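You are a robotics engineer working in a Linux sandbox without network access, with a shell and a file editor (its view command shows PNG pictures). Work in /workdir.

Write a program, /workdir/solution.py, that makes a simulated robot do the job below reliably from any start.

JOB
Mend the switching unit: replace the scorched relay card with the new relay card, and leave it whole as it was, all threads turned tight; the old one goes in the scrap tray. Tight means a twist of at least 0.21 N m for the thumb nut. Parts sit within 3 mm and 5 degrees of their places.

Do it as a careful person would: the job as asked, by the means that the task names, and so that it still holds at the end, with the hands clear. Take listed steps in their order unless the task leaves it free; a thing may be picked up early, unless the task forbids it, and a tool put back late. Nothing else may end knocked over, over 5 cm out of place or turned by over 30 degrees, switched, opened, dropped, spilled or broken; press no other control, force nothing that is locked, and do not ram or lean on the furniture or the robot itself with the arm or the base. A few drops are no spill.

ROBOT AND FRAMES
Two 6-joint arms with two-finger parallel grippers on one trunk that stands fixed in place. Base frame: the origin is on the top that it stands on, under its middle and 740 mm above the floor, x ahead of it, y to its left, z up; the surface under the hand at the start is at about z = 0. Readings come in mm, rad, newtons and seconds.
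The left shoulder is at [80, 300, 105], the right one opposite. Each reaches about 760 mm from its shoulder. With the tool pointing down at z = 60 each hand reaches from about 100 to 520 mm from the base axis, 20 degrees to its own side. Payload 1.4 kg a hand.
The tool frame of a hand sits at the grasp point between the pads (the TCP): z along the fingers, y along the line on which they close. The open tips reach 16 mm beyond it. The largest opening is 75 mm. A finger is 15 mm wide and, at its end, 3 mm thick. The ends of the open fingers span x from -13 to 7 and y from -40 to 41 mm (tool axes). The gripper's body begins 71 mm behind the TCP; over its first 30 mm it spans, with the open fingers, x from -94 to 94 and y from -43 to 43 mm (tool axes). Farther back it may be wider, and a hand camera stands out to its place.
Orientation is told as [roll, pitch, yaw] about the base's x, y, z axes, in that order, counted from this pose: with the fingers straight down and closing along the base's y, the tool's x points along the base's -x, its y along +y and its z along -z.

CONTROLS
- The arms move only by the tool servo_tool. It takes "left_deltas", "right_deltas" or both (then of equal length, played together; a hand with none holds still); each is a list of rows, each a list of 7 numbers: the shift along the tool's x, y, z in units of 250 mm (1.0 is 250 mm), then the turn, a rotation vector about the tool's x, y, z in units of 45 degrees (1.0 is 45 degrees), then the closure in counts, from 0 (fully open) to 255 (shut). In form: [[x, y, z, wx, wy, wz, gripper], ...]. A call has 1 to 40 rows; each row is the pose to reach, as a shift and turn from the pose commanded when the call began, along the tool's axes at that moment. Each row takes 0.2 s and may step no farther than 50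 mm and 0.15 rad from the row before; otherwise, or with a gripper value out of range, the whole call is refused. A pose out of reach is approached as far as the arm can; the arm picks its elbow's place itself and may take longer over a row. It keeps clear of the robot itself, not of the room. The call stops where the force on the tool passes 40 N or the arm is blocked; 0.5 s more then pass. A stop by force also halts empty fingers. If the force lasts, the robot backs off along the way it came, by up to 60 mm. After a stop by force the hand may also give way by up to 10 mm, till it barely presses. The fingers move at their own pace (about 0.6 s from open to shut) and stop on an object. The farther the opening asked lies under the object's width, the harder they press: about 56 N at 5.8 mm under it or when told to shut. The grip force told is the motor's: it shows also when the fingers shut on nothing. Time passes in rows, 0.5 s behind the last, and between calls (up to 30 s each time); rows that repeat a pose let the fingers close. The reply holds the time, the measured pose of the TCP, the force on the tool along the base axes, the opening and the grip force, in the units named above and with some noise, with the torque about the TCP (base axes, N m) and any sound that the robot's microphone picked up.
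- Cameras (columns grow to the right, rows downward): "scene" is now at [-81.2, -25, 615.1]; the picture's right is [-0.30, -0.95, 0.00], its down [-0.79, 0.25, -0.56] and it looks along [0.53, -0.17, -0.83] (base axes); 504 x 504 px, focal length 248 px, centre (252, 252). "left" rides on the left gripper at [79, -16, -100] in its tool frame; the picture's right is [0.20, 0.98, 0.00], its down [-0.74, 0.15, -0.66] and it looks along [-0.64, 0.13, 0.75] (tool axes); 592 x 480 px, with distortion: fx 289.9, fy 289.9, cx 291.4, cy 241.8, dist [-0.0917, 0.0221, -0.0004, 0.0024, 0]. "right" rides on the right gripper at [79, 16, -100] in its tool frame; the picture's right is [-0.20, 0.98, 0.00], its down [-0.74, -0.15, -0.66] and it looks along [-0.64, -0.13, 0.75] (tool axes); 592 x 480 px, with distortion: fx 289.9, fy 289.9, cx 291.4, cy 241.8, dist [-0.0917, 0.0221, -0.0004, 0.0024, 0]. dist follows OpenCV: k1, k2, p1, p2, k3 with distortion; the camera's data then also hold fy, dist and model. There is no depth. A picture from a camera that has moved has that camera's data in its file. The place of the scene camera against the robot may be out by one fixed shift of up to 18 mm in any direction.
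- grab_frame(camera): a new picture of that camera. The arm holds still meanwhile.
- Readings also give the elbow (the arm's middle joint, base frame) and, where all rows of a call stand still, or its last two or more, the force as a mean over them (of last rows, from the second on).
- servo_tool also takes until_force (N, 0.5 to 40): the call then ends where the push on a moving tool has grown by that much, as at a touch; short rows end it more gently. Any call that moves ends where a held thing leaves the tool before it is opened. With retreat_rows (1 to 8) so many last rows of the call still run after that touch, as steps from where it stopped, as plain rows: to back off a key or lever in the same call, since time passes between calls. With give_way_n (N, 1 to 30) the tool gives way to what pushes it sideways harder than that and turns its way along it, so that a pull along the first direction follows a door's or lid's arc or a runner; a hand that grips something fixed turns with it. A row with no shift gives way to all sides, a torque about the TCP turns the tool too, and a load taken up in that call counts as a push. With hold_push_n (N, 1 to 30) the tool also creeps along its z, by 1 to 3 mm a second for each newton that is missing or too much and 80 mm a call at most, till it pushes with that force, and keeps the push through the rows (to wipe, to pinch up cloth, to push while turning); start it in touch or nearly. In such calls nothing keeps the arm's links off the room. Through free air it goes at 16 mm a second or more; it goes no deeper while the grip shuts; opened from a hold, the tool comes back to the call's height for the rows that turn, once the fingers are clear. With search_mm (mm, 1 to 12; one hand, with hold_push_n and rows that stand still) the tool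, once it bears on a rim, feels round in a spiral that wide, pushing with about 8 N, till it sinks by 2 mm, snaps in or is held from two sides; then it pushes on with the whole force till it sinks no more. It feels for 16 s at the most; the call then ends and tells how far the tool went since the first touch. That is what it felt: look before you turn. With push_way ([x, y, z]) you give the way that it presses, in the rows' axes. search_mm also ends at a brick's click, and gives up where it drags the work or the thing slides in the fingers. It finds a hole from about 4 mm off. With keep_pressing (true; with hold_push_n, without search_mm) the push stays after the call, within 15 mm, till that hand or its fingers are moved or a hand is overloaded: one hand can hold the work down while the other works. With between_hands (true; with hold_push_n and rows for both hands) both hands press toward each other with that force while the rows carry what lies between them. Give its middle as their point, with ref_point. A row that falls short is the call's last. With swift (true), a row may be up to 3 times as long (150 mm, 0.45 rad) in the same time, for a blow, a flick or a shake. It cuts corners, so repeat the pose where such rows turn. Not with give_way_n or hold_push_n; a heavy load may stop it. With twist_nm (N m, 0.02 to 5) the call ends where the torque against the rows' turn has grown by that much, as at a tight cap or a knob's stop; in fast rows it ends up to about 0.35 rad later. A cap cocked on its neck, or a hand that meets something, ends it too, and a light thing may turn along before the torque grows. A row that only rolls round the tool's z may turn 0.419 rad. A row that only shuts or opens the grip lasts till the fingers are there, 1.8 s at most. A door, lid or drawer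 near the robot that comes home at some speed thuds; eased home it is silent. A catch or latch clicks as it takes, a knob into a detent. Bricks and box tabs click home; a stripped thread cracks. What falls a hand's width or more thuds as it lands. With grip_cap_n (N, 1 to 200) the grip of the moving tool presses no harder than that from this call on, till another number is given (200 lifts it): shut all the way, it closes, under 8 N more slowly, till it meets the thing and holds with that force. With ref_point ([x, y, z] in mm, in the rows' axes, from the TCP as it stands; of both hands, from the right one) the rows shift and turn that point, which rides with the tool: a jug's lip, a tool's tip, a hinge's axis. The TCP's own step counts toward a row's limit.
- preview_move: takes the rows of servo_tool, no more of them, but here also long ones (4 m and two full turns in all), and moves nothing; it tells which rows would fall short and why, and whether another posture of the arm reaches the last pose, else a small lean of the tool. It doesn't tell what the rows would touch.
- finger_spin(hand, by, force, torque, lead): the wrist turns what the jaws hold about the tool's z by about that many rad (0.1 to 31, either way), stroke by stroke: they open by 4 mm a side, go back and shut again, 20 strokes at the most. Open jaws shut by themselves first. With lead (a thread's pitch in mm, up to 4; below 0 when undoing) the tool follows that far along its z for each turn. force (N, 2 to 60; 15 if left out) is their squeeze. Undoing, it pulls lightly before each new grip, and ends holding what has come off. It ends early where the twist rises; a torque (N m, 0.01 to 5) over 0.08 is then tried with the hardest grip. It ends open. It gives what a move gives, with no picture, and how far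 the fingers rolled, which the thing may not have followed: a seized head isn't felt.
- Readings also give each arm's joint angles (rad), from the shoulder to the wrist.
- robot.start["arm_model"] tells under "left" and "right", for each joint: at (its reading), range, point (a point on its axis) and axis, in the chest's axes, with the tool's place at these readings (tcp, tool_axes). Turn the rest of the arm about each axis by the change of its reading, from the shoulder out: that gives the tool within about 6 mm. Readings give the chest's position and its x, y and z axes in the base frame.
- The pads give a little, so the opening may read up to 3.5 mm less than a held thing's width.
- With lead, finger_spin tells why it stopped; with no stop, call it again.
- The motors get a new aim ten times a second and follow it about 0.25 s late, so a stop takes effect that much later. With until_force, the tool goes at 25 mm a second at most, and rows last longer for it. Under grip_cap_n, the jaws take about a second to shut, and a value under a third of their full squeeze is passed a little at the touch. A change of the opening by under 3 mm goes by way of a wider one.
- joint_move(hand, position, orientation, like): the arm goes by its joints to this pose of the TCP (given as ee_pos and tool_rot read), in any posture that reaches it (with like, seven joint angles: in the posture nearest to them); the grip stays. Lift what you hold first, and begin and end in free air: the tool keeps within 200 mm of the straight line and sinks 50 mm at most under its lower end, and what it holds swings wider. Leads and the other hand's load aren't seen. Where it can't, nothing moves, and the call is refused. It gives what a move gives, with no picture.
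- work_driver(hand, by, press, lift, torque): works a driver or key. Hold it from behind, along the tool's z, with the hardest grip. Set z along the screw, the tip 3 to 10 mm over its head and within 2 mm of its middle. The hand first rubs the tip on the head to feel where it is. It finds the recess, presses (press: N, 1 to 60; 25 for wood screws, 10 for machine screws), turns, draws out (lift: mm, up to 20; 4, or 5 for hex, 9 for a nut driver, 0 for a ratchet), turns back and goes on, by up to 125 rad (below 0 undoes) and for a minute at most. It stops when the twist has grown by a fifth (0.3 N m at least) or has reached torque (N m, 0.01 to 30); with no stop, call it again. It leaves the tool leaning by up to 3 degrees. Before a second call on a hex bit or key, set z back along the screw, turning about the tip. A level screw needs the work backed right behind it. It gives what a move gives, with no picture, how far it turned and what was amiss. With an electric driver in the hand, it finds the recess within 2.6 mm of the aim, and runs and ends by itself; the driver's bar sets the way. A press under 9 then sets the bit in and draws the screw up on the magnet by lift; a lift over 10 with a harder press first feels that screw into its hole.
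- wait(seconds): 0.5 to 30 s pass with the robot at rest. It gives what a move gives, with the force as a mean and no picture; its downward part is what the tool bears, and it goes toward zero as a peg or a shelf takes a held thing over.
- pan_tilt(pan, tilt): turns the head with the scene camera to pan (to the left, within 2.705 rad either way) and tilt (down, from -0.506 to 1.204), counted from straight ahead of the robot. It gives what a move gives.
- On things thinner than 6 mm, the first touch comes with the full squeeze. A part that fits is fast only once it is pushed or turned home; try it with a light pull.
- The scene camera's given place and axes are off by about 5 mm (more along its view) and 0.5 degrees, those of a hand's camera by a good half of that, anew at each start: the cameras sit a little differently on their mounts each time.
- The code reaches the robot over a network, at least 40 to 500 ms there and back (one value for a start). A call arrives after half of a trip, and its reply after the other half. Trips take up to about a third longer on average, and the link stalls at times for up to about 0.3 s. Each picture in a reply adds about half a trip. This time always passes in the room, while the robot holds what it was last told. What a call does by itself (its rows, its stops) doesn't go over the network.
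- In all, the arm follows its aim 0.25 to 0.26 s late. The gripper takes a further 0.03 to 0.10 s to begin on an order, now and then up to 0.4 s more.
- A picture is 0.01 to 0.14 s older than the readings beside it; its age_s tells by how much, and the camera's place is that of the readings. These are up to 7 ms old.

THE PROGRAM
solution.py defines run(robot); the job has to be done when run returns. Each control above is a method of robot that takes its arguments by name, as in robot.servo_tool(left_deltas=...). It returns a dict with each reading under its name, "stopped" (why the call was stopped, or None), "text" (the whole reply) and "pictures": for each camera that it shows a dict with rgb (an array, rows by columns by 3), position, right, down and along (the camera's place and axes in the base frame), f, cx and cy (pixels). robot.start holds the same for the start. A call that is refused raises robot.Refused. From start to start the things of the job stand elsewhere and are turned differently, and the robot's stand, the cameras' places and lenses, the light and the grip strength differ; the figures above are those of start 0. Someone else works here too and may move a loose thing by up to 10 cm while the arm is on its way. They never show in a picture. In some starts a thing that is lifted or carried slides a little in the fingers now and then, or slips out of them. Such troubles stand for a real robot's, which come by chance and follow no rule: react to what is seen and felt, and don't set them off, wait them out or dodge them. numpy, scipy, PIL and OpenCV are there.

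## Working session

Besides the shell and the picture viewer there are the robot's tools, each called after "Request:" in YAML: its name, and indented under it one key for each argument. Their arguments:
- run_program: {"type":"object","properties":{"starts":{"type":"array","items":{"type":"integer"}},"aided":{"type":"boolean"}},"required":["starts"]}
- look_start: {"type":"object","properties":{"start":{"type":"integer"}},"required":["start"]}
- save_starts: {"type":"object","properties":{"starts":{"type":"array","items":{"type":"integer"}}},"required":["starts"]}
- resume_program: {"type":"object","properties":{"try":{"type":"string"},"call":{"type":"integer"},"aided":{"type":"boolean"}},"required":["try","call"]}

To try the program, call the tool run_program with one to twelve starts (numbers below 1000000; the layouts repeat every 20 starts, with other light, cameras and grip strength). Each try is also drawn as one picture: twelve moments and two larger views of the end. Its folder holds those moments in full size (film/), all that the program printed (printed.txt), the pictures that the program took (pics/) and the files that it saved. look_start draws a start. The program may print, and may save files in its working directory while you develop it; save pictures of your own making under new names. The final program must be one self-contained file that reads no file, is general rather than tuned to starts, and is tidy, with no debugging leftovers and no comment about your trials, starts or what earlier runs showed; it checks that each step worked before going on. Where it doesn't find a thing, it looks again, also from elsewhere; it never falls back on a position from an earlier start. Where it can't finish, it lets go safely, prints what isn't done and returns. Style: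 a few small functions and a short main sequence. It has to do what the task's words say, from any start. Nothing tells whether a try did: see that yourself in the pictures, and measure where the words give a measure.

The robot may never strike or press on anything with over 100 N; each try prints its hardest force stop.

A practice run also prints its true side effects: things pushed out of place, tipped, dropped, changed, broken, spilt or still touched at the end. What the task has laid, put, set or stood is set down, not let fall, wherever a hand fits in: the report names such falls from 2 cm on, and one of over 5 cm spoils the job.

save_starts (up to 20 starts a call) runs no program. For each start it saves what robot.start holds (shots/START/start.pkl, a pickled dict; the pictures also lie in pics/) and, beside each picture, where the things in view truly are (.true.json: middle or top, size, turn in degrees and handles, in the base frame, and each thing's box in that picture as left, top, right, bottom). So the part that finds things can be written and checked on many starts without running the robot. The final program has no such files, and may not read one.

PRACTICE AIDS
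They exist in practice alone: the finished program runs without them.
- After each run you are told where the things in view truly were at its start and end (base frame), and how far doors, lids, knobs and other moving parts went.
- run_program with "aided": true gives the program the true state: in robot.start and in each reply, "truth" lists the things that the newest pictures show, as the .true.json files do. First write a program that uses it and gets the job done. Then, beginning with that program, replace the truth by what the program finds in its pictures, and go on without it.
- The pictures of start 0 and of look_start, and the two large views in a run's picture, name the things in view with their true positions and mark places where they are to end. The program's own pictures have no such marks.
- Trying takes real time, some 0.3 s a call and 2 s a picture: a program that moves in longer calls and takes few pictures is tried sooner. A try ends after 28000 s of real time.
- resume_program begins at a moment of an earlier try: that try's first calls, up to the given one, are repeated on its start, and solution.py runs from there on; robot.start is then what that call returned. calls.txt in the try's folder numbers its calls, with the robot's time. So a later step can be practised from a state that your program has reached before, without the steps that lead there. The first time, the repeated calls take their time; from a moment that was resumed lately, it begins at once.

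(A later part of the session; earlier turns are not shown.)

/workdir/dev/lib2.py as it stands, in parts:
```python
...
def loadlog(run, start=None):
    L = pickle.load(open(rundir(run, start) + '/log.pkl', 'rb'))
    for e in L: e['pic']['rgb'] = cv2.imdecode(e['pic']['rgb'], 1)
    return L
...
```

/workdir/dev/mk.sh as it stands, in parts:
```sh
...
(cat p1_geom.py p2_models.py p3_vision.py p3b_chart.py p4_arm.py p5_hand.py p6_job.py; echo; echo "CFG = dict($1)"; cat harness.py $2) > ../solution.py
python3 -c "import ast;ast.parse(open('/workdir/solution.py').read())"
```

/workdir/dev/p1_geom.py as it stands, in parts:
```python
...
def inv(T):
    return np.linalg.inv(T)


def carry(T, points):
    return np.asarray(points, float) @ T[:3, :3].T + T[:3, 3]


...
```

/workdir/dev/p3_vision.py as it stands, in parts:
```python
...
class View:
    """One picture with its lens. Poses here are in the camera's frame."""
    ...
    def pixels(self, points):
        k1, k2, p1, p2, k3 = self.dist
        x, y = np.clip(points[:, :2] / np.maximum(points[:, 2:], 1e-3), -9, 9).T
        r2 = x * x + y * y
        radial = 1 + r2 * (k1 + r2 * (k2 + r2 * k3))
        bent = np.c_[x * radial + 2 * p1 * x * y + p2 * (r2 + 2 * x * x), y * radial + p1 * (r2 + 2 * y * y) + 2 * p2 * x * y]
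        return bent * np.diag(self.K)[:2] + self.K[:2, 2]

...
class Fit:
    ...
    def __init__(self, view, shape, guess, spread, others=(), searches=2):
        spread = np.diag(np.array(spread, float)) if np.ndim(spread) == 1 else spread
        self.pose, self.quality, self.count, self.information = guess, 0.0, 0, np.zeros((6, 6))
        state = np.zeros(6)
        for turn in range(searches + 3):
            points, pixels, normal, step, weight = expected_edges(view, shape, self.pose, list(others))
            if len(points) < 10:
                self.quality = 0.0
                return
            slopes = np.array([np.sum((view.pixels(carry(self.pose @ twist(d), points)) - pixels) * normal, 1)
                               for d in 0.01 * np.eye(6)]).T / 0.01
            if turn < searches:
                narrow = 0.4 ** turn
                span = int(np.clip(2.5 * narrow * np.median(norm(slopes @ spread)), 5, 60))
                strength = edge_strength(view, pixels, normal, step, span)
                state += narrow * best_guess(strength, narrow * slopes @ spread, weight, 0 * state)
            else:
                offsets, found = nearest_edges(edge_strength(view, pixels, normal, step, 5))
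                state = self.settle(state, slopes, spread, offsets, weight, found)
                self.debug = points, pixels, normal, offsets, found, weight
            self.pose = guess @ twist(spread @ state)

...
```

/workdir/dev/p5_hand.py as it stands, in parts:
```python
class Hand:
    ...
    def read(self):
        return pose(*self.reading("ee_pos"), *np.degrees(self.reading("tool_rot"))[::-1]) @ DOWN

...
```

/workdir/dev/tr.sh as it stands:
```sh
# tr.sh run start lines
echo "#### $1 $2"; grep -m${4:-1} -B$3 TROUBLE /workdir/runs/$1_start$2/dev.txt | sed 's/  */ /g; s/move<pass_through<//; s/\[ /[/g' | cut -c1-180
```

Request:
run_program:
  starts: [152,153,154,155,156,157,158,159,160,161,162,163]
  aided: true

```text
start 152: the program ran to its end; ended at 1771 s after 609 calls; force stops 0; side effects: su burnt was dropped, not set down; picture: runs/030_start152/film.png
truly, at the start (base frame, mm): relay card middle [330.0, 309.0, 17.0], turned 151.0 degrees; clear guard middle [338.0, -42.0, 68.0], turned -90.0 degrees; link plug middle [338.0, 10.0, 50.0], turned -90.0 degrees; thumb nut middle [338.0, 56.0, 79.0], turned -90.0 degrees; link plug middle [338.0, -94.0, 50.0], turned -90.0 degrees; thumb nut middle [338.0, -140.0, 79.0], turned -90.0 degrees; scorched relay card middle [338.0, -42.0, 41.0], turned -90.0 degrees; scrap tray top [259.0, -326.0, 4.0], turned -73.0 degrees; scrap tray middle [259.0, -326.0, 15.0], turned -73.0 degrees; leaflet middle [574.0, -87.0, 133.0], turned -87.0 degrees
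truly, at the end (base frame, mm): relay card middle [330.0, 309.0, 17.0], turned 151.0 degrees; clear guard middle [231.0, -48.0, 4.0], turned -90.0 degrees; link plug middle [292.0, 132.0, 13.0], turned -90.0 degrees; thumb nut middle [230.0, 119.0, 8.0], turned 51.0 degrees; link plug middle [372.0, -228.0, 13.0], turned -90.0 degrees; thumb nut middle [224.0, -204.0, 8.0], turned 34.0 degrees; scorched relay card middle [321.0, -228.0, 11.0], turned 107.0 degrees; scrap tray top [256.0, -329.0, 4.0], turned -71.0 degrees; scrap tray middle [256.0, -329.0, 15.0], turned -71.0 degrees
Mishap: the scorched relay card slipped out of the fingers.
Mishap: the scorched relay card is nowhere to be seen.
Mishap: the scorched relay card is nowhere to be seen.
Mishap: the scorched relay card is nowhere to be seen.
Mishap: the scorched relay card is nowhere to be seen.
Mishap: the scorched relay card is nowhere to be seen.
Mishap: the scorched relay card is nowhere to be seen.
Mishap: the scorched relay card is nowhere to be seen.
Not done: scrapping the scorched relay card; putting in the new relay card; putting in the left link plug; putting in the right link plug; putting in the guard; screwing on the left thumb nut; screwing on the right thumb nut; finding the unit, the tray and the new card
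calls 609 pics 157 real 2365 cpu 670 last step 9

start 153: the program ran to its end; ended at 966 s after 565 calls; force stops 0; side effects: none; picture: runs/030_start153/film.png
truly, at the start (base frame, mm): relay card middle [277.0, 339.0, 17.0], turned 153.0 degrees; clear guard middle [338.0, 8.0, 68.0], turned -90.0 degrees; link plug middle [338.0, 60.0, 50.0], turned -90.0 degrees; thumb nut middle [338.0, 106.0, 79.0], turned -90.0 degrees; link plug middle [338.0, -44.0, 50.0], turned -90.0 degrees; thumb nut middle [338.0, -90.0, 79.0], turned -90.0 degrees; scorched relay card middle [338.0, 8.0, 41.0], turned -90.0 degrees; scrap tray top [404.0, -255.0, 4.0], turned -83.0 degrees; scrap tray middle [404.0, -255.0, 15.0], turned -83.0 degrees; leaflet middle [610.0, -33.0, 133.0], turned -96.0 degrees
truly, at the end (base frame, mm): relay card middle [338.0, 8.0, 41.0], turned -90.0 degrees; clear guard middle [337.0, 7.0, 67.0], turned -90.0 degrees; link plug middle [338.0, 60.0, 50.0], turned -90.0 degrees; thumb nut middle [338.0, 106.0, 79.0], turned 19.0 degrees; link plug middle [338.0, -44.0, 50.0], turned -90.0 degrees; thumb nut middle [338.0, -90.0, 79.0], turned 12.0 degrees; scorched relay card middle [404.0, -256.0, 15.0], turned -83.0 degrees; scrap tray top [404.0, -255.0, 4.0], turned -83.0 degrees; scrap tray middle [404.0, -255.0, 15.0], turned -83.0 degrees
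Mishap: the new relay card slipped out of the fingers.
The switching unit is mended.
calls 565 pics 114 real 908 cpu 104 last step 16

start 154: the program ran to its end; ended at 1751 s after 578 calls; force stops 0; side effects: su burnt was dropped, not set down; picture: runs/030_start154/film.png
truly, at the start (base frame, mm): relay card middle [350.0, 271.0, 17.0], turned -9.0 degrees; clear guard middle [288.0, 58.0, 68.0], turned -90.0 degrees; link plug middle [288.0, 110.0, 50.0], turned -90.0 degrees; thumb nut middle [288.0, 156.0, 79.0], turned -90.0 degrees; link plug middle [288.0, 6.0, 50.0], turned -90.0 degrees; thumb nut middle [288.0, -40.0, 79.0], turned -90.0 degrees; scorched relay card middle [288.0, 58.0, 41.0], turned -90.0 degrees; scrap tray top [220.0, -243.0, 4.0], turned -95.0 degrees; scrap tray middle [220.0, -243.0, 15.0], turned -95.0 degrees; leaflet middle [509.0, -3.0, 133.0], turned -89.0 degrees
truly, at the end (base frame, mm): relay card middle [350.0, 271.0, 17.0], turned -9.0 degrees; clear guard middle [174.0, 63.0, 4.0], turned -90.0 degrees; link plug middle [197.0, 232.0, 13.0], turned -90.0 degrees; thumb nut middle [250.0, 231.0, 8.0], turned 32.0 degrees; link plug middle [304.0, -119.0, 13.0], turned -142.0 degrees; scorched relay card middle [164.0, -111.0, 14.0], turned -12.0 degrees; scrap tray top [220.0, -245.0, 4.0], turned -95.0 degrees; scrap tray middle [220.0, -245.0, 15.0], turned -95.0 degrees; leaflet middle [509.0, -3.0, 133.0], turned -89.0 degrees
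Mishap: the scorched relay card slipped out of the fingers.
Mishap: the scorched relay card is nowhere to be seen.
Mishap: the scorched relay card is nowhere to be seen.
Mishap: the scorched relay card is nowhere to be seen.
Mishap: the scorched relay card is nowhere to be seen.
Mishap: the scorched relay card is nowhere to be seen.
Mishap: the scorched relay card is nowhere to be seen.
Mishap: the scorched relay card is nowhere to be seen.
Not done: scrapping the scorched relay card; putting in the new relay card; putting in the left link plug; putting in the right link plug; putting in the guard; screwing on the left thumb nut; screwing on the right thumb nut; finding the unit, the tray and the new card
calls 578 pics 143 real 2197 cpu 553 last step 9

start 155: the program ran to its end; ended at 2293 s after 646 calls; force stops 0; side effects: su burnt was dropped, not set down; picture: runs/030_start155/film.png
truly, at the start (base frame, mm): relay card middle [392.0, 357.0, 18.0], turned -166.0 degrees; clear guard middle [338.0, 58.0, 68.0], turned -90.0 degrees; link plug middle [338.0, 110.0, 50.0], turned -90.0 degrees; thumb nut middle [338.0, 156.0, 79.0], turned -90.0 degrees; link plug middle [338.0, 6.0, 50.0], turned -90.0 degrees; thumb nut middle [338.0, -40.0, 79.0], turned -90.0 degrees; scorched relay card middle [338.0, 58.0, 41.0], turned -90.0 degrees; scrap tray top [211.0, -208.0, 4.0], turned -93.0 degrees; scrap tray middle [211.0, -208.0, 15.0], turned -93.0 degrees; leaflet middle [571.0, 67.0, 133.0], turned -73.0 degrees
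truly, at the end (base frame, mm): relay card middle [392.0, 357.0, 18.0], turned -166.0 degrees; clear guard middle [220.0, 61.0, 4.0], turned -90.0 degrees; link plug middle [281.0, 229.0, 13.0], turned -90.0 degrees; thumb nut middle [228.0, 229.0, 8.0], turned 33.0 degrees; link plug middle [410.0, -118.0, 13.0], turned -90.0 degrees; thumb nut middle [338.0, -118.0, 8.0], turned -98.0 degrees; scorched relay card middle [197.0, -76.0, 23.0], turned -136.0 degrees; scrap tray top [210.0, -210.0, 4.0], turned -93.0 degrees; scrap tray middle [210.0, -210.0, 15.0], turned -93.0 degrees
Mishap: the scorched relay card slipped out of the fingers.
Mishap: the scorched relay card is nowhere to be seen.
Mishap: the scorched relay card is nowhere to be seen.
Mishap: the scorched relay card is nowhere to be seen.
Mishap: the scorched relay card is nowhere to be seen.
Mishap: the scorched relay card is nowhere to be seen.
Mishap: the scorched relay card is nowhere to be seen.
Mishap: the scorched relay card is nowhere to be seen.
Not done: scrapping the scorched relay card; putting in the new relay card; putting in the left link plug; putting in the right link plug; putting in the guard; screwing on the left thumb nut; screwing on the right thumb nut; finding the unit, the tray and the new card
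calls 646 pics 163 real 2584 cpu 730 last step 9

start 156: the program ran to its end; ended at 2377 s after 695 calls; force stops 0; side effects: su burnt was dropped, not set down; picture: runs/030_start156/film.png
truly, at the start (base frame, mm): relay card middle [363.0, 220.0, 20.0], turned 97.0 degrees; clear guard middle [338.0, 8.0, 68.0], turned -90.0 degrees; link plug middle [338.0, 60.0, 50.0], turned -90.0 degrees; thumb nut middle [338.0, 106.0, 79.0], turned -90.0 degrees; link plug middle [338.0, -44.0, 50.0], turned -90.0 degrees; thumb nut middle [338.0, -90.0, 79.0], turned -90.0 degrees; scorched relay card middle [338.0, 8.0, 41.0], turned -90.0 degrees; scrap tray top [276.0, -307.0, 4.0], turned -94.0 degrees; scrap tray middle [276.0, -307.0, 15.0], turned -94.0 degrees; leaflet middle [591.0, -100.0, 133.0], turned -81.0 degrees
truly, at the end (base frame, mm): relay card middle [363.0, 220.0, 20.0], turned 97.0 degrees; clear guard middle [225.0, 10.0, 4.0], turned -90.0 degrees; link plug middle [282.0, 192.0, 13.0], turned -90.0 degrees; thumb nut middle [230.0, 180.0, 8.0], turned 52.0 degrees; link plug middle [302.0, -182.0, 13.0], turned -90.0 degrees; thumb nut middle [228.0, -155.0, 8.0], turned 157.0 degrees; scorched relay card middle [409.0, -43.0, 31.0], turned 179.0 degrees; scrap tray top [276.0, -307.0, 4.0], turned -94.0 degrees; scrap tray middle [276.0, -307.0, 15.0], turned -94.0 degrees; leaflet middle [591.0, -100.0, 133.0], turned -81.0 degrees
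Mishap: the scorched relay card slipped out of the fingers.
Mishap: the scorched relay card is nowhere to be seen.
Mishap: the scorched relay card is nowhere to be seen.
Mishap: the scorched relay card is nowhere to be seen.
Mishap: the scorched relay card is nowhere to be seen.
Mishap: the scorched relay card is nowhere to be seen.
Mishap: the scorched relay card is nowhere to be seen.
Mishap: the scorched relay card is nowhere to be seen.
Not done: scrapping the scorched relay card; putting in the new relay card; putting in the left link plug; putting in the right link plug; putting in the guard; screwing on the left thumb nut; screwing on the right thumb nut; finding the unit, the tray and the new card
calls 695 pics 176 real 2688 cpu 832 last step 9

start 157: the program ran to its end; ended at 2351 s after 724 calls; force stops 0; side effects: su burnt was dropped, not set down; picture: runs/030_start157/film.png
truly, at the start (base frame, mm): relay card middle [420.0, 272.0, 11.0], turned 95.0 degrees; clear guard middle [338.0, -42.0, 68.0], turned -90.0 degrees; link plug middle [338.0, 10.0, 50.0], turned -90.0 degrees; thumb nut middle [338.0, 56.0, 79.0], turned -90.0 degrees; link plug middle [338.0, -94.0, 50.0], turned -90.0 degrees; thumb nut middle [338.0, -140.0, 79.0], turned -90.0 degrees; scorched relay card middle [338.0, -42.0, 41.0], turned -90.0 degrees; scrap tray top [292.0, -310.0, 4.0], turned -85.0 degrees; scrap tray middle [292.0, -310.0, 15.0], turned -85.0 degrees; leaflet middle [596.0, -39.0, 133.0], turned -94.0 degrees
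truly, at the end (base frame, mm): relay card middle [420.0, 272.0, 11.0], turned 95.0 degrees; clear guard middle [222.0, -49.0, 4.0], turned -91.0 degrees; link plug middle [288.0, 133.0, 13.0], turned -89.0 degrees; thumb nut middle [228.0, 121.0, 8.0], turned 51.0 degrees; link plug middle [444.0, -94.0, 13.0], turned -90.0 degrees; thumb nut middle [423.0, -237.0, 8.0], turned 8.0 degrees; scorched relay card middle [268.0, -95.0, 25.0], turned -90.0 degrees; scrap tray top [292.0, -310.0, 4.0], turned -85.0 degrees; scrap tray middle [292.0, -310.0, 15.0], turned -85.0 degrees
Mishap: the scorched relay card slipped out of the fingers.
Mishap: the scorched relay card is nowhere to be seen.
Mishap: the scorched relay card is nowhere to be seen.
Mishap: the scorched relay card is nowhere to be seen.
Mishap: the scorched relay card is nowhere to be seen.
Mishap: the scorched relay card is nowhere to be seen.
Mishap: the scorched relay card is nowhere to be seen.
Mishap: the scorched relay card is nowhere to be seen.
Not done: scrapping the scorched relay card; putting in the new relay card; putting in the left link plug; putting in the right link plug; putting in the guard; screwing on the left thumb nut; screwing on the right thumb nut; finding the unit, the tray and the new card
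calls 724 pics 186 real 2797 cpu 927 last step 9

start 158: the program ran to its end; ended at 914 s after 561 calls; force stops 0; side effects: none; picture: runs/030_start158/film.png
truly, at the start (base frame, mm): relay card middle [330.0, 134.0, 13.0], turned -32.0 degrees; clear guard middle [288.0, -42.0, 68.0], turned -90.0 degrees; link plug middle [288.0, 10.0, 50.0], turned -90.0 degrees; thumb nut middle [288.0, 56.0, 79.0], turned -90.0 degrees; link plug middle [288.0, -94.0, 50.0], turned -90.0 degrees; thumb nut middle [288.0, -140.0, 79.0], turned -90.0 degrees; scorched relay card middle [288.0, -42.0, 41.0], turned -90.0 degrees; scrap tray top [300.0, -322.0, 4.0], turned -84.0 degrees; scrap tray middle [300.0, -322.0, 15.0], turned -84.0 degrees; leaflet middle [530.0, -123.0, 133.0], turned -92.0 degrees
truly, at the end (base frame, mm): relay card middle [288.0, -42.0, 41.0], turned -90.0 degrees; clear guard middle [288.0, -42.0, 67.0], turned -90.0 degrees; link plug middle [288.0, 10.0, 50.0], turned -90.0 degrees; thumb nut middle [288.0, 56.0, 79.0], turned 40.0 degrees; link plug middle [288.0, -94.0, 50.0], turned -90.0 degrees; thumb nut middle [288.0, -140.0, 79.0], turned 13.0 degrees; scorched relay card middle [300.0, -322.0, 15.0], turned -84.0 degrees; scrap tray top [300.0, -322.0, 4.0], turned -84.0 degrees; scrap tray middle [300.0, -322.0, 15.0], turned -84.0 degrees; leaflet middle [530.0, -123.0, 133.0], turned -92.0 degrees
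Mishap: the new relay card slipped out of the fingers.
The switching unit is mended.
calls 561 pics 110 real 719 cpu 74 last step 16

start 159: the program ran to its end; ended at 1068 s after 646 calls; force stops 0; side effects: none; picture: runs/030_start159/film.png
truly, at the start (base frame, mm): relay card middle [363.0, 238.0, 13.0], turned -179.0 degrees; clear guard middle [288.0, -42.0, 68.0], turned -90.0 degrees; link plug middle [288.0, 10.0, 50.0], turned -90.0 degrees; thumb nut middle [288.0, 56.0, 79.0], turned -90.0 degrees; link plug middle [288.0, -94.0, 50.0], turned -90.0 degrees; thumb nut middle [288.0, -140.0, 79.0], turned -90.0 degrees; scorched relay card middle [288.0, -42.0, 41.0], turned -90.0 degrees; scrap tray top [389.0, -363.0, 4.0], turned -94.0 degrees; scrap tray middle [389.0, -363.0, 15.0], turned -94.0 degrees; leaflet middle [519.0, -34.0, 133.0], turned -98.0 degrees
truly, at the end (base frame, mm): relay card middle [288.0, -43.0, 41.0], turned -90.0 degrees; clear guard middle [289.0, -42.0, 67.0], turned -90.0 degrees; link plug middle [288.0, 10.0, 50.0], turned -90.0 degrees; thumb nut middle [288.0, 56.0, 79.0], turned 38.0 degrees; link plug middle [288.0, -94.0, 50.0], turned -90.0 degrees; thumb nut middle [288.0, -140.0, 79.0], turned 11.0 degrees; scorched relay card middle [389.0, -366.0, 15.0], turned -94.0 degrees; scrap tray top [389.0, -363.0, 4.0], turned -94.0 degrees; scrap tray middle [389.0, -363.0, 15.0], turned -94.0 degrees; leaflet middle [520.0, -34.0, 133.0], turned -99.0 degrees
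Mishap: the guard slipped out of the fingers.
Mishap: the new relay card slipped out of the fingers.
Mishap: the left hand was held up on its way.
The switching unit is mended.
calls 646 pics 137 real 1041 cpu 135 last step 16

start 160: the program ran to its end; ended at 1726 s after 572 calls; force stops 0; side effects: su burnt was dropped, not set down; picture: runs/030_start160/film.png
truly, at the start (base frame, mm): relay card middle [286.0, 124.0, 18.0], turned 172.0 degrees; clear guard middle [238.0, -92.0, 68.0], turned -90.0 degrees; link plug middle [238.0, -40.0, 50.0], turned -90.0 degrees; thumb nut middle [238.0, 6.0, 79.0], turned -90.0 degrees; link plug middle [238.0, -144.0, 50.0], turned -90.0 degrees; thumb nut middle [238.0, -190.0, 79.0], turned -90.0 degrees; scorched relay card middle [238.0, -92.0, 41.0], turned -90.0 degrees; scrap tray top [285.0, -374.0, 4.0], turned -117.0 degrees; scrap tray middle [285.0, -374.0, 15.0], turned -117.0 degrees; leaflet middle [494.0, -28.0, 133.0], turned -83.0 degrees
truly, at the end (base frame, mm): relay card middle [286.0, 124.0, 18.0], turned 172.0 degrees; clear guard middle [136.0, 81.0, 4.0], turned -90.0 degrees; link plug middle [350.0, -39.0, 13.0], turned -90.0 degrees; thumb nut middle [209.0, 85.0, 8.0], turned 37.0 degrees; link plug middle [349.0, -127.0, 13.0], turned -89.0 degrees; thumb nut middle [362.0, -195.0, 8.0], turned 38.0 degrees; scorched relay card middle [273.0, -246.0, 13.0], turned -178.0 degrees; scrap tray top [286.0, -376.0, 4.0], turned -117.0 degrees; scrap tray middle [286.0, -376.0, 15.0], turned -117.0 degrees; leaflet middle [494.0, -28.0, 133.0], turned -83.0 degrees
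Mishap: the scorched relay card slipped out of the fingers.
Mishap: the scorched relay card is nowhere to be seen.
Mishap: the scorched relay card is nowhere to be seen.
Mishap: the scorched relay card is nowhere to be seen.
Mishap: the scorched relay card is nowhere to be seen.
Mishap: the scorched relay card is nowhere to be seen.
Mishap: the scorched relay card is nowhere to be seen.
Mishap: the scorched relay card is nowhere to be seen.
Not done: scrapping the scorched relay card; putting in the new relay card; putting in the left link plug; putting in the right link plug; putting in the guard; screwing on the left thumb nut; screwing on the right thumb nut; finding the unit, the tray and the new card
calls 572 pics 145 real 2252 cpu 592 last step 9

start 161: the program ran to its end; ended at 966 s after 594 calls; force stops 0; side effects: none; picture: runs/030_start161/film.png
truly, at the start (base frame, mm): relay card middle [403.0, 280.0, 17.0], turned -56.0 degrees; clear guard middle [338.0, 8.0, 68.0], turned -90.0 degrees; link plug middle [338.0, 60.0, 50.0], turned -90.0 degrees; thumb nut middle [338.0, 106.0, 79.0], turned -90.0 degrees; link plug middle [338.0, -44.0, 50.0], turned -90.0 degrees; thumb nut middle [338.0, -90.0, 79.0], turned -90.0 degrees; scorched relay card middle [338.0, 8.0, 41.0], turned -90.0 degrees; scrap tray top [200.0, -209.0, 4.0], turned -98.0 degrees; scrap tray middle [200.0, -209.0, 15.0], turned -98.0 degrees; leaflet middle [577.0, -123.0, 133.0], turned -97.0 degrees
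truly, at the end (base frame, mm): relay card middle [338.0, 7.0, 41.0], turned -90.0 degrees; clear guard middle [338.0, 8.0, 67.0], turned -90.0 degrees; link plug middle [338.0, 60.0, 50.0], turned -90.0 degrees; thumb nut middle [338.0, 106.0, 79.0], turned 21.0 degrees; link plug middle [338.0, -44.0, 50.0], turned -90.0 degrees; thumb nut middle [338.0, -90.0, 79.0], turned -78.0 degrees; scorched relay card middle [200.0, -210.0, 15.0], turned -98.0 degrees; scrap tray top [200.0, -209.0, 4.0], turned -98.0 degrees; scrap tray middle [200.0, -209.0, 15.0], turned -98.0 degrees; leaflet middle [577.0, -123.0, 133.0], turned -97.0 degrees
Mishap: the scorched relay card slipped out of the fingers.
Mishap: the guard slipped out of the fingers.
The switching unit is mended.
calls 594 pics 115 real 798 cpu 81 last step 16

start 162: the program ran to its end; ended at 994 s after 569 calls; force stops 0; side effects: none; picture: runs/030_start162/film.png
truly, at the start (base frame, mm): relay card middle [426.0, 234.0, 11.0], turned 112.0 degrees; clear guard middle [338.0, 58.0, 68.0], turned -90.0 degrees; link plug middle [338.0, 110.0, 50.0], turned -90.0 degrees; thumb nut middle [338.0, 156.0, 79.0], turned -90.0 degrees; link plug middle [338.0, 6.0, 50.0], turned -90.0 degrees; thumb nut middle [338.0, -40.0, 79.0], turned -90.0 degrees; scorched relay card middle [338.0, 58.0, 41.0], turned -90.0 degrees; scrap tray top [223.0, -201.0, 4.0], turned -72.0 degrees; scrap tray middle [223.0, -201.0, 15.0], turned -72.0 degrees; leaflet middle [618.0, 71.0, 133.0], turned -89.0 degrees
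truly, at the end (base frame, mm): relay card middle [337.0, 58.0, 41.0], turned -90.0 degrees; clear guard middle [339.0, 59.0, 67.0], turned -90.0 degrees; link plug middle [338.0, 110.0, 50.0], turned -90.0 degrees; thumb nut middle [338.0, 156.0, 79.0], turned 11.0 degrees; link plug middle [338.0, 6.0, 50.0], turned -90.0 degrees; thumb nut middle [338.0, -40.0, 79.0], turned -92.0 degrees; scorched relay card middle [223.0, -202.0, 15.0], turned -72.0 degrees; scrap tray top [223.0, -202.0, 4.0], turned -72.0 degrees; scrap tray middle [223.0, -202.0, 15.0], turned -72.0 degrees
Mishap: the scorched relay card slipped out of the fingers.
The switching unit is mended.
calls 569 pics 116 real 890 cpu 101 last step 16

start 163: the program ran to its end; ended at 921 s after 577 calls; force stops 0; side effects: none; picture: runs/030_start163/film.png
truly, at the start (base frame, mm): relay card middle [271.0, 212.0, 13.0], turned 8.0 degrees; clear guard middle [338.0, 58.0, 68.0], turned -90.0 degrees; link plug middle [338.0, 110.0, 50.0], turned -90.0 degrees; thumb nut middle [338.0, 156.0, 79.0], turned -90.0 degrees; link plug middle [338.0, 6.0, 50.0], turned -90.0 degrees; thumb nut middle [338.0, -40.0, 79.0], turned -90.0 degrees; scorched relay card middle [338.0, 58.0, 41.0], turned -90.0 degrees; scrap tray top [247.0, -194.0, 4.0], turned -95.0 degrees; scrap tray middle [247.0, -194.0, 15.0], turned -95.0 degrees; leaflet middle [568.0, 3.0, 133.0], turned -75.0 degrees
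truly, at the end (base frame, mm): relay card middle [338.0, 58.0, 41.0], turned -90.0 degrees; clear guard middle [339.0, 58.0, 67.0], turned -90.0 degrees; link plug middle [338.0, 110.0, 50.0], turned -90.0 degrees; thumb nut middle [338.0, 156.0, 79.0], turned -168.0 degrees; link plug middle [338.0, 6.0, 50.0], turned -90.0 degrees; thumb nut middle [338.0, -40.0, 79.0], turned 41.0 degrees; scorched relay card middle [250.0, -193.0, 15.0], turned -95.0 degrees; scrap tray top [247.0, -194.0, 4.0], turned -95.0 degrees; scrap tray middle [247.0, -194.0, 15.0], turned -95.0 degrees; leaflet middle [568.0, 3.0, 133.0], turned -75.0 degrees
Mishap: the new relay card slipped out of the fingers.
The switching unit is mended.
calls 577 pics 112 real 793 cpu 75 last step 16
```

```bash
cd /workdir/dev; for s in 159 161; do grep -B7 -A1 "TROUBLE the guard slipped" ../runs/030_start$s/dev.txt | sed 's/  */ /g; s/move<pass_through<//; s/\[ /[/g' | cut -c1-170; done; sh tr.sh 030 159 8 3 | tail -9; grep -h -B1 GOMISS ../runs/030_*/dev.txt | grep GOMISS | awk '{print $2}' | sort -n | awk '{a[NR]=$1} END{print NR, a[int(NR/2)],a[int(NR*.9)],a[NR-5],a[NR-4],a[NR-3],a[NR-2],a[NR-1],a[NR]}'
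cat > t35.py <<'E'
from lib2 import *
ims=[]
for s in (152,154,155,156,157,160):
    L=loadlog(30,s)
    i=next(i for i,e in enumerate(L) if 'search' in e['tag'])
    e=L[i]; t=next(t for t in e['truth'] if t['name']=='scorched relay card'); print(s,t)
    v=View(e['pic']); p=v.pixels(carry(inv(v.told),[t['centre']]))[0].astype(int)
    ims.append(cv2.resize(e['pic']['rgb'][p[1]-50:p[1]+50,p[0]-60:p[0]+60,::-1],None,fx=4,fy=4,interpolation=cv2.INTER_CUBIC))
cv2.imwrite('/workdir/pics/a.png',np.vstack([np.hstack(ims[:3]),np.hstack(ims[3:])]))
E
python3 t35.py
```

```text
165 t308 R jaws<take_hold<pick 1 [289.1 -75.9 75.3 0.2 -0.1 89.9] F [0.8, 1.2, 2.0] Mz 0.02 op 55.3 
166 PIC 22 right look<take_hold<pick<lay_aside
 guard q0.99 n246 [0.3 0.3 63.1 0.1 0.1 -0.3] d [0.2 -0.2 -0.3 -0. -0. -0.5] err [0.3 0.3 -0.9] true yaw 0.0 tilt 0
 unit q0.76 n325 innov [-0.2 0.3 -0. -0.1 0. 0.1]
167 t311 R go 7 [288.2 -76.7 102.9 0.7 0.6 89.9] F [-0.6, -2.1, -3.5] Mz 0.01 op 55.3 
168 t312 R go 2 [288.9 -75.2 108. 0.4 0.2 90.1] F [-0.9, -1.2, -2.2] Mz 0.0 op 55.3 
169 t314 R travel 6 [186.2 -79.3 122.2 0.1 -0.4 90.2] F [-0.5, -0.7, -0.4] Mz -0.04 op 0.0 stopped in row 6 (right hand): the held thing left the tool; the commanded pose
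!!!! TROUBLE the guard slipped out of the fingers
==== step 6 lay_aside guard call 169 real 225 cpu 24
382 t595 R jaws<take_hold<pick 1 [226.8 -21.6 15. 0.3 -0.6 90.2] F [-0.2, 2.7, 1.1] Mz 0.06 op 55.1 
383 PIC 80 right look<take_hold<pick<put_in
 guard q1.00 n231 [-112.3 19.8 -0.9 0.4 0.3 -0.1] d [0. -0.4 -0. 0.2 0. -0.2] err [0.7 0.8 -0.9] true yaw 0.0 tilt 0
 unit q0.92 n112 innov [0.4 -0. 0.1 -0.2 -0. 0.1]
384 t597 R go 7 [226.2 -25.4 41.1 0.7 0.8 90.1] F [1.5, 5.0, -1.8] Mz -0.01 op 55.1 
385 t598 R go 2 [228.1 -21.4 50.9 -0.1 -0.4 90.3] F [0.3, -0.6, -1.4] Mz -0.02 op 55.1 
386 t600 R travel 8 [301.9 -33.1 123.9 -0.6 -1. 89.9] F [2.6, 3.7, 2.1] Mz 0.02 op 0.1 stopped in row 8 (right hand): the held thing left the tool; the commanded pose is 
!!!! TROUBLE the guard slipped out of the fingers
==== step 13 put_in guard call 386 real 525 cpu 63
406 PIC 90 left look<hover<set_down<lay_aside
 guard q0.00 n53 [-149.9 -45.4 35.9 1.7 -0.2 0.8] d [0.6 0.3 -1.6 2.8 -0. 0.9] err [2.1 0.5 8.9] true yaw -1.0 tilt 166
 guard q0.78 n218 [-151.1 -49.1 24. 14.4 -0.4 -1. ] d [-0.6 -3.5 -13.6 15.4 -0.5 -0.9] err [0.8 -4.1 -3.2] true yaw -1.0 tilt 166
 unit q0.80 n164 innov [-0.8 -1.2 0.2 -0.4 0. -0.1]
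407 t704 L go 4 [138.4 -3.2 20.4 -0.4 -26.6 -90.8] F [-0.2, -2.7, 0.5] Mz -0.02 op 55.0 
408 t705 L go 2 [135.5 -3.8 17.9 -0.6 -27.6 -90. ] F [2.1, 0.4, 1.2] Mz -0.12 op 55.0 
409 t706 L go 2 [136.2 -6.4 18.1 -0.5 -27.8 -90. ] F [1.6, -3.3, -1.0] Mz -0.11 op 55.0 
410 t707 L back_off<go 1 [137.6 -2.1 16.7 0.2 -26.7 -90.9] F [2.5, -5.1, -1.1] Mz 0.02 op 55.0 
!!!! TROUBLE the left hand was held up on its way
14 2.6 2.8 2.6 2.7 2.7 2.8 3.0 5.1
152 {'name': 'scorched relay card', 'centre': [321.0, -228.0, 11.0], 'size': [100.0, 54.0, 23.0], 'yaw': 107.0, 'tilt': 180, 'foot_top_z': [0.0, 23.0]}
154 {'name': 'scorched relay card', 'centre': [164.0, -111.0, 14.0], 'size': [100.0, 54.0, 23.0], 'yaw': -12.0, 'tilt': 174, 'foot_top_z': [-2.0, 30.0]}
155 {'name': 'scorched relay card', 'centre': [197.0, -76.0, 23.0], 'size': [100.0, 54.0, 23.0], 'yaw': -136.0, 'tilt': 144, 'foot_top_z': [-10.0, 55.0]}
156 {'name': 'scorched relay card', 'centre': [409.0, -43.0, 31.0], 'size': [100.0, 54.0, 23.0], 'yaw': 179.0, 'tilt': 24, 'foot_top_z': [0.0, 61.0]}
157 {'name': 'scorched relay card', 'centre': [268.0, -95.0, 25.0], 'size': [100.0, 54.0, 23.0], 'yaw': -90.0, 'tilt': 38, 'foot_top_z': [0.0, 51.0]}
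160 {'name': 'scorched relay card', 'centre': [273.0, -246.0, 13.0], 'size': [100.0, 54.0, 23.0], 'yaw': -178.0, 'tilt': 4, 'foot_top_z': [0.0, 27.0]}
```

View /workdir/pics/a.png

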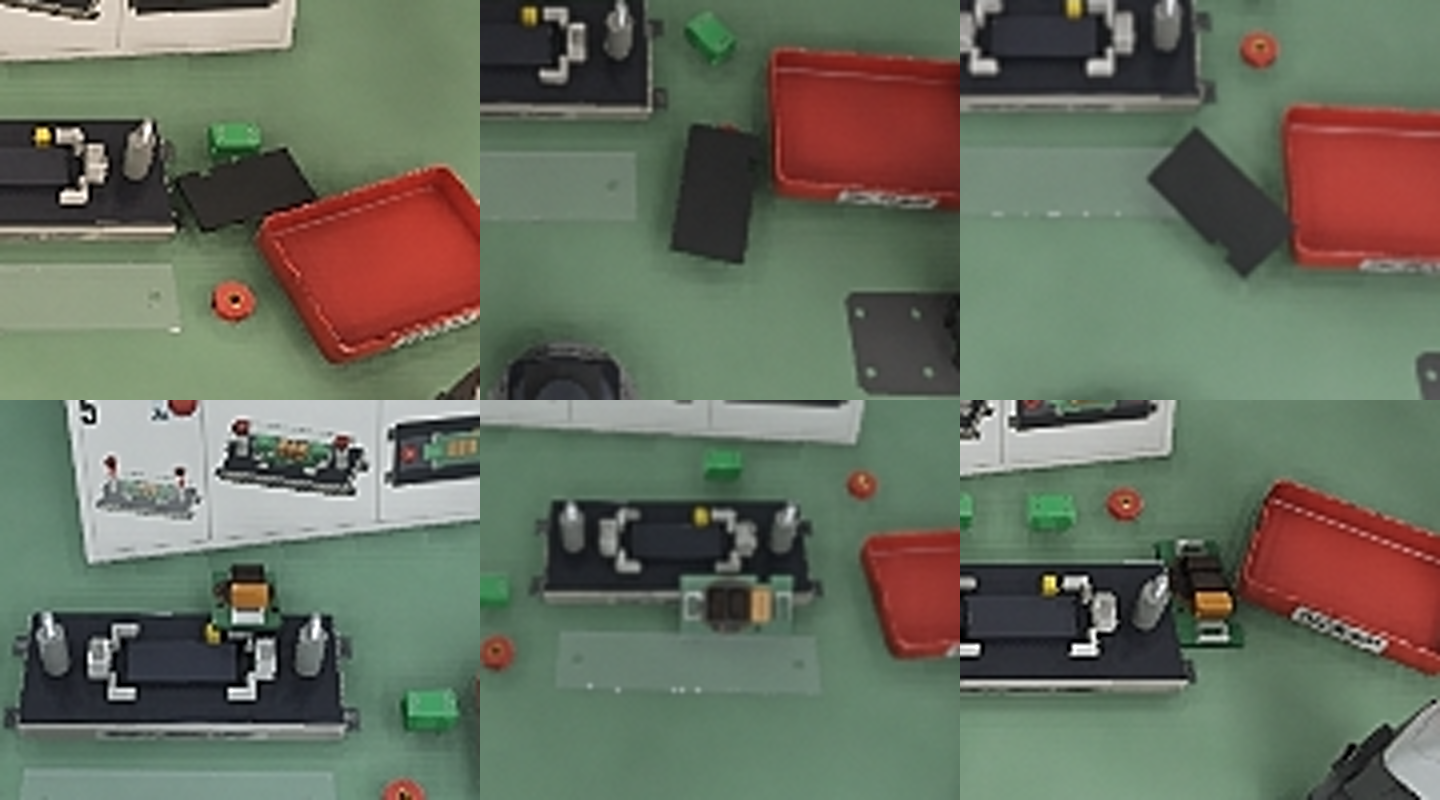

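```bash
cd /workdir/dev; cat > mkfinal.sh <<'E'
cd /workdir/dev
cat p1_geom.py p2_models.py p3_vision.py p3b_chart.py p4_arm.py p5_hand.py p6_job.py | grep -v "self.debug = " | python3 -c "import sys; sys.stdout.write(sys.stdin.read().rstrip()+'\n')" > ../solution.py
python3 - <<'P'
import ast,re,collections
s=open('/workdir/solution.py').read(); t=ast.parse(s)
words=collections.Counter(re.findall(r'[A-Za-z_]\w*',re.sub(r'""".*?"""|#[^\n]*','',s,flags=re.S)))
names=set()
for n in ast.walk(t):
    if isinstance(n,(ast.FunctionDef,ast.ClassDef)): names.add(n.name)
    if isinstance(n,ast.Name) and isinstance(n.ctx,ast.Store): names.add(n.id)
    if isinstance(n,ast.Attribute) and isinstance(n.ctx,ast.Store): names.add(n.attr)
print('once:',[n for n in names if words[n]<2])
for f in ast.walk(t):
    if isinstance(f,ast.FunctionDef):
        st={n.id for n in ast.walk(f) if isinstance(n,ast.Name) and isinstance(n.ctx,ast.Store)}|{a.arg for a in f.args.args}
        ld={n.id for n in ast.walk(f) if isinstance(n,ast.Name) and isinstance(n.ctx,ast.Load)}
        if st-ld-{'_'}: print(f.name,'unused',st-ld-{'_'})
L=s.splitlines(); print(len(L),'lines; longest',max(map(len,L)),'; over 120:',sum(len(l)>120 for l in L),'; longest fn',sorted(((f.end_lineno-f.lineno+1,f.name) for f in ast.walk(t) if isinstance(f,ast.FunctionDef)))[-4:])
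P
E
sh mkfinal.sh; cp ../solution.py final_v1.py
```

```text
once: ['run']
1434 lines; longest 136 ; over 120: 30 ; longest fn [(18, 'solve'), (19, 'screw_on'), (20, '__init__'), (21, '__init__')]
```

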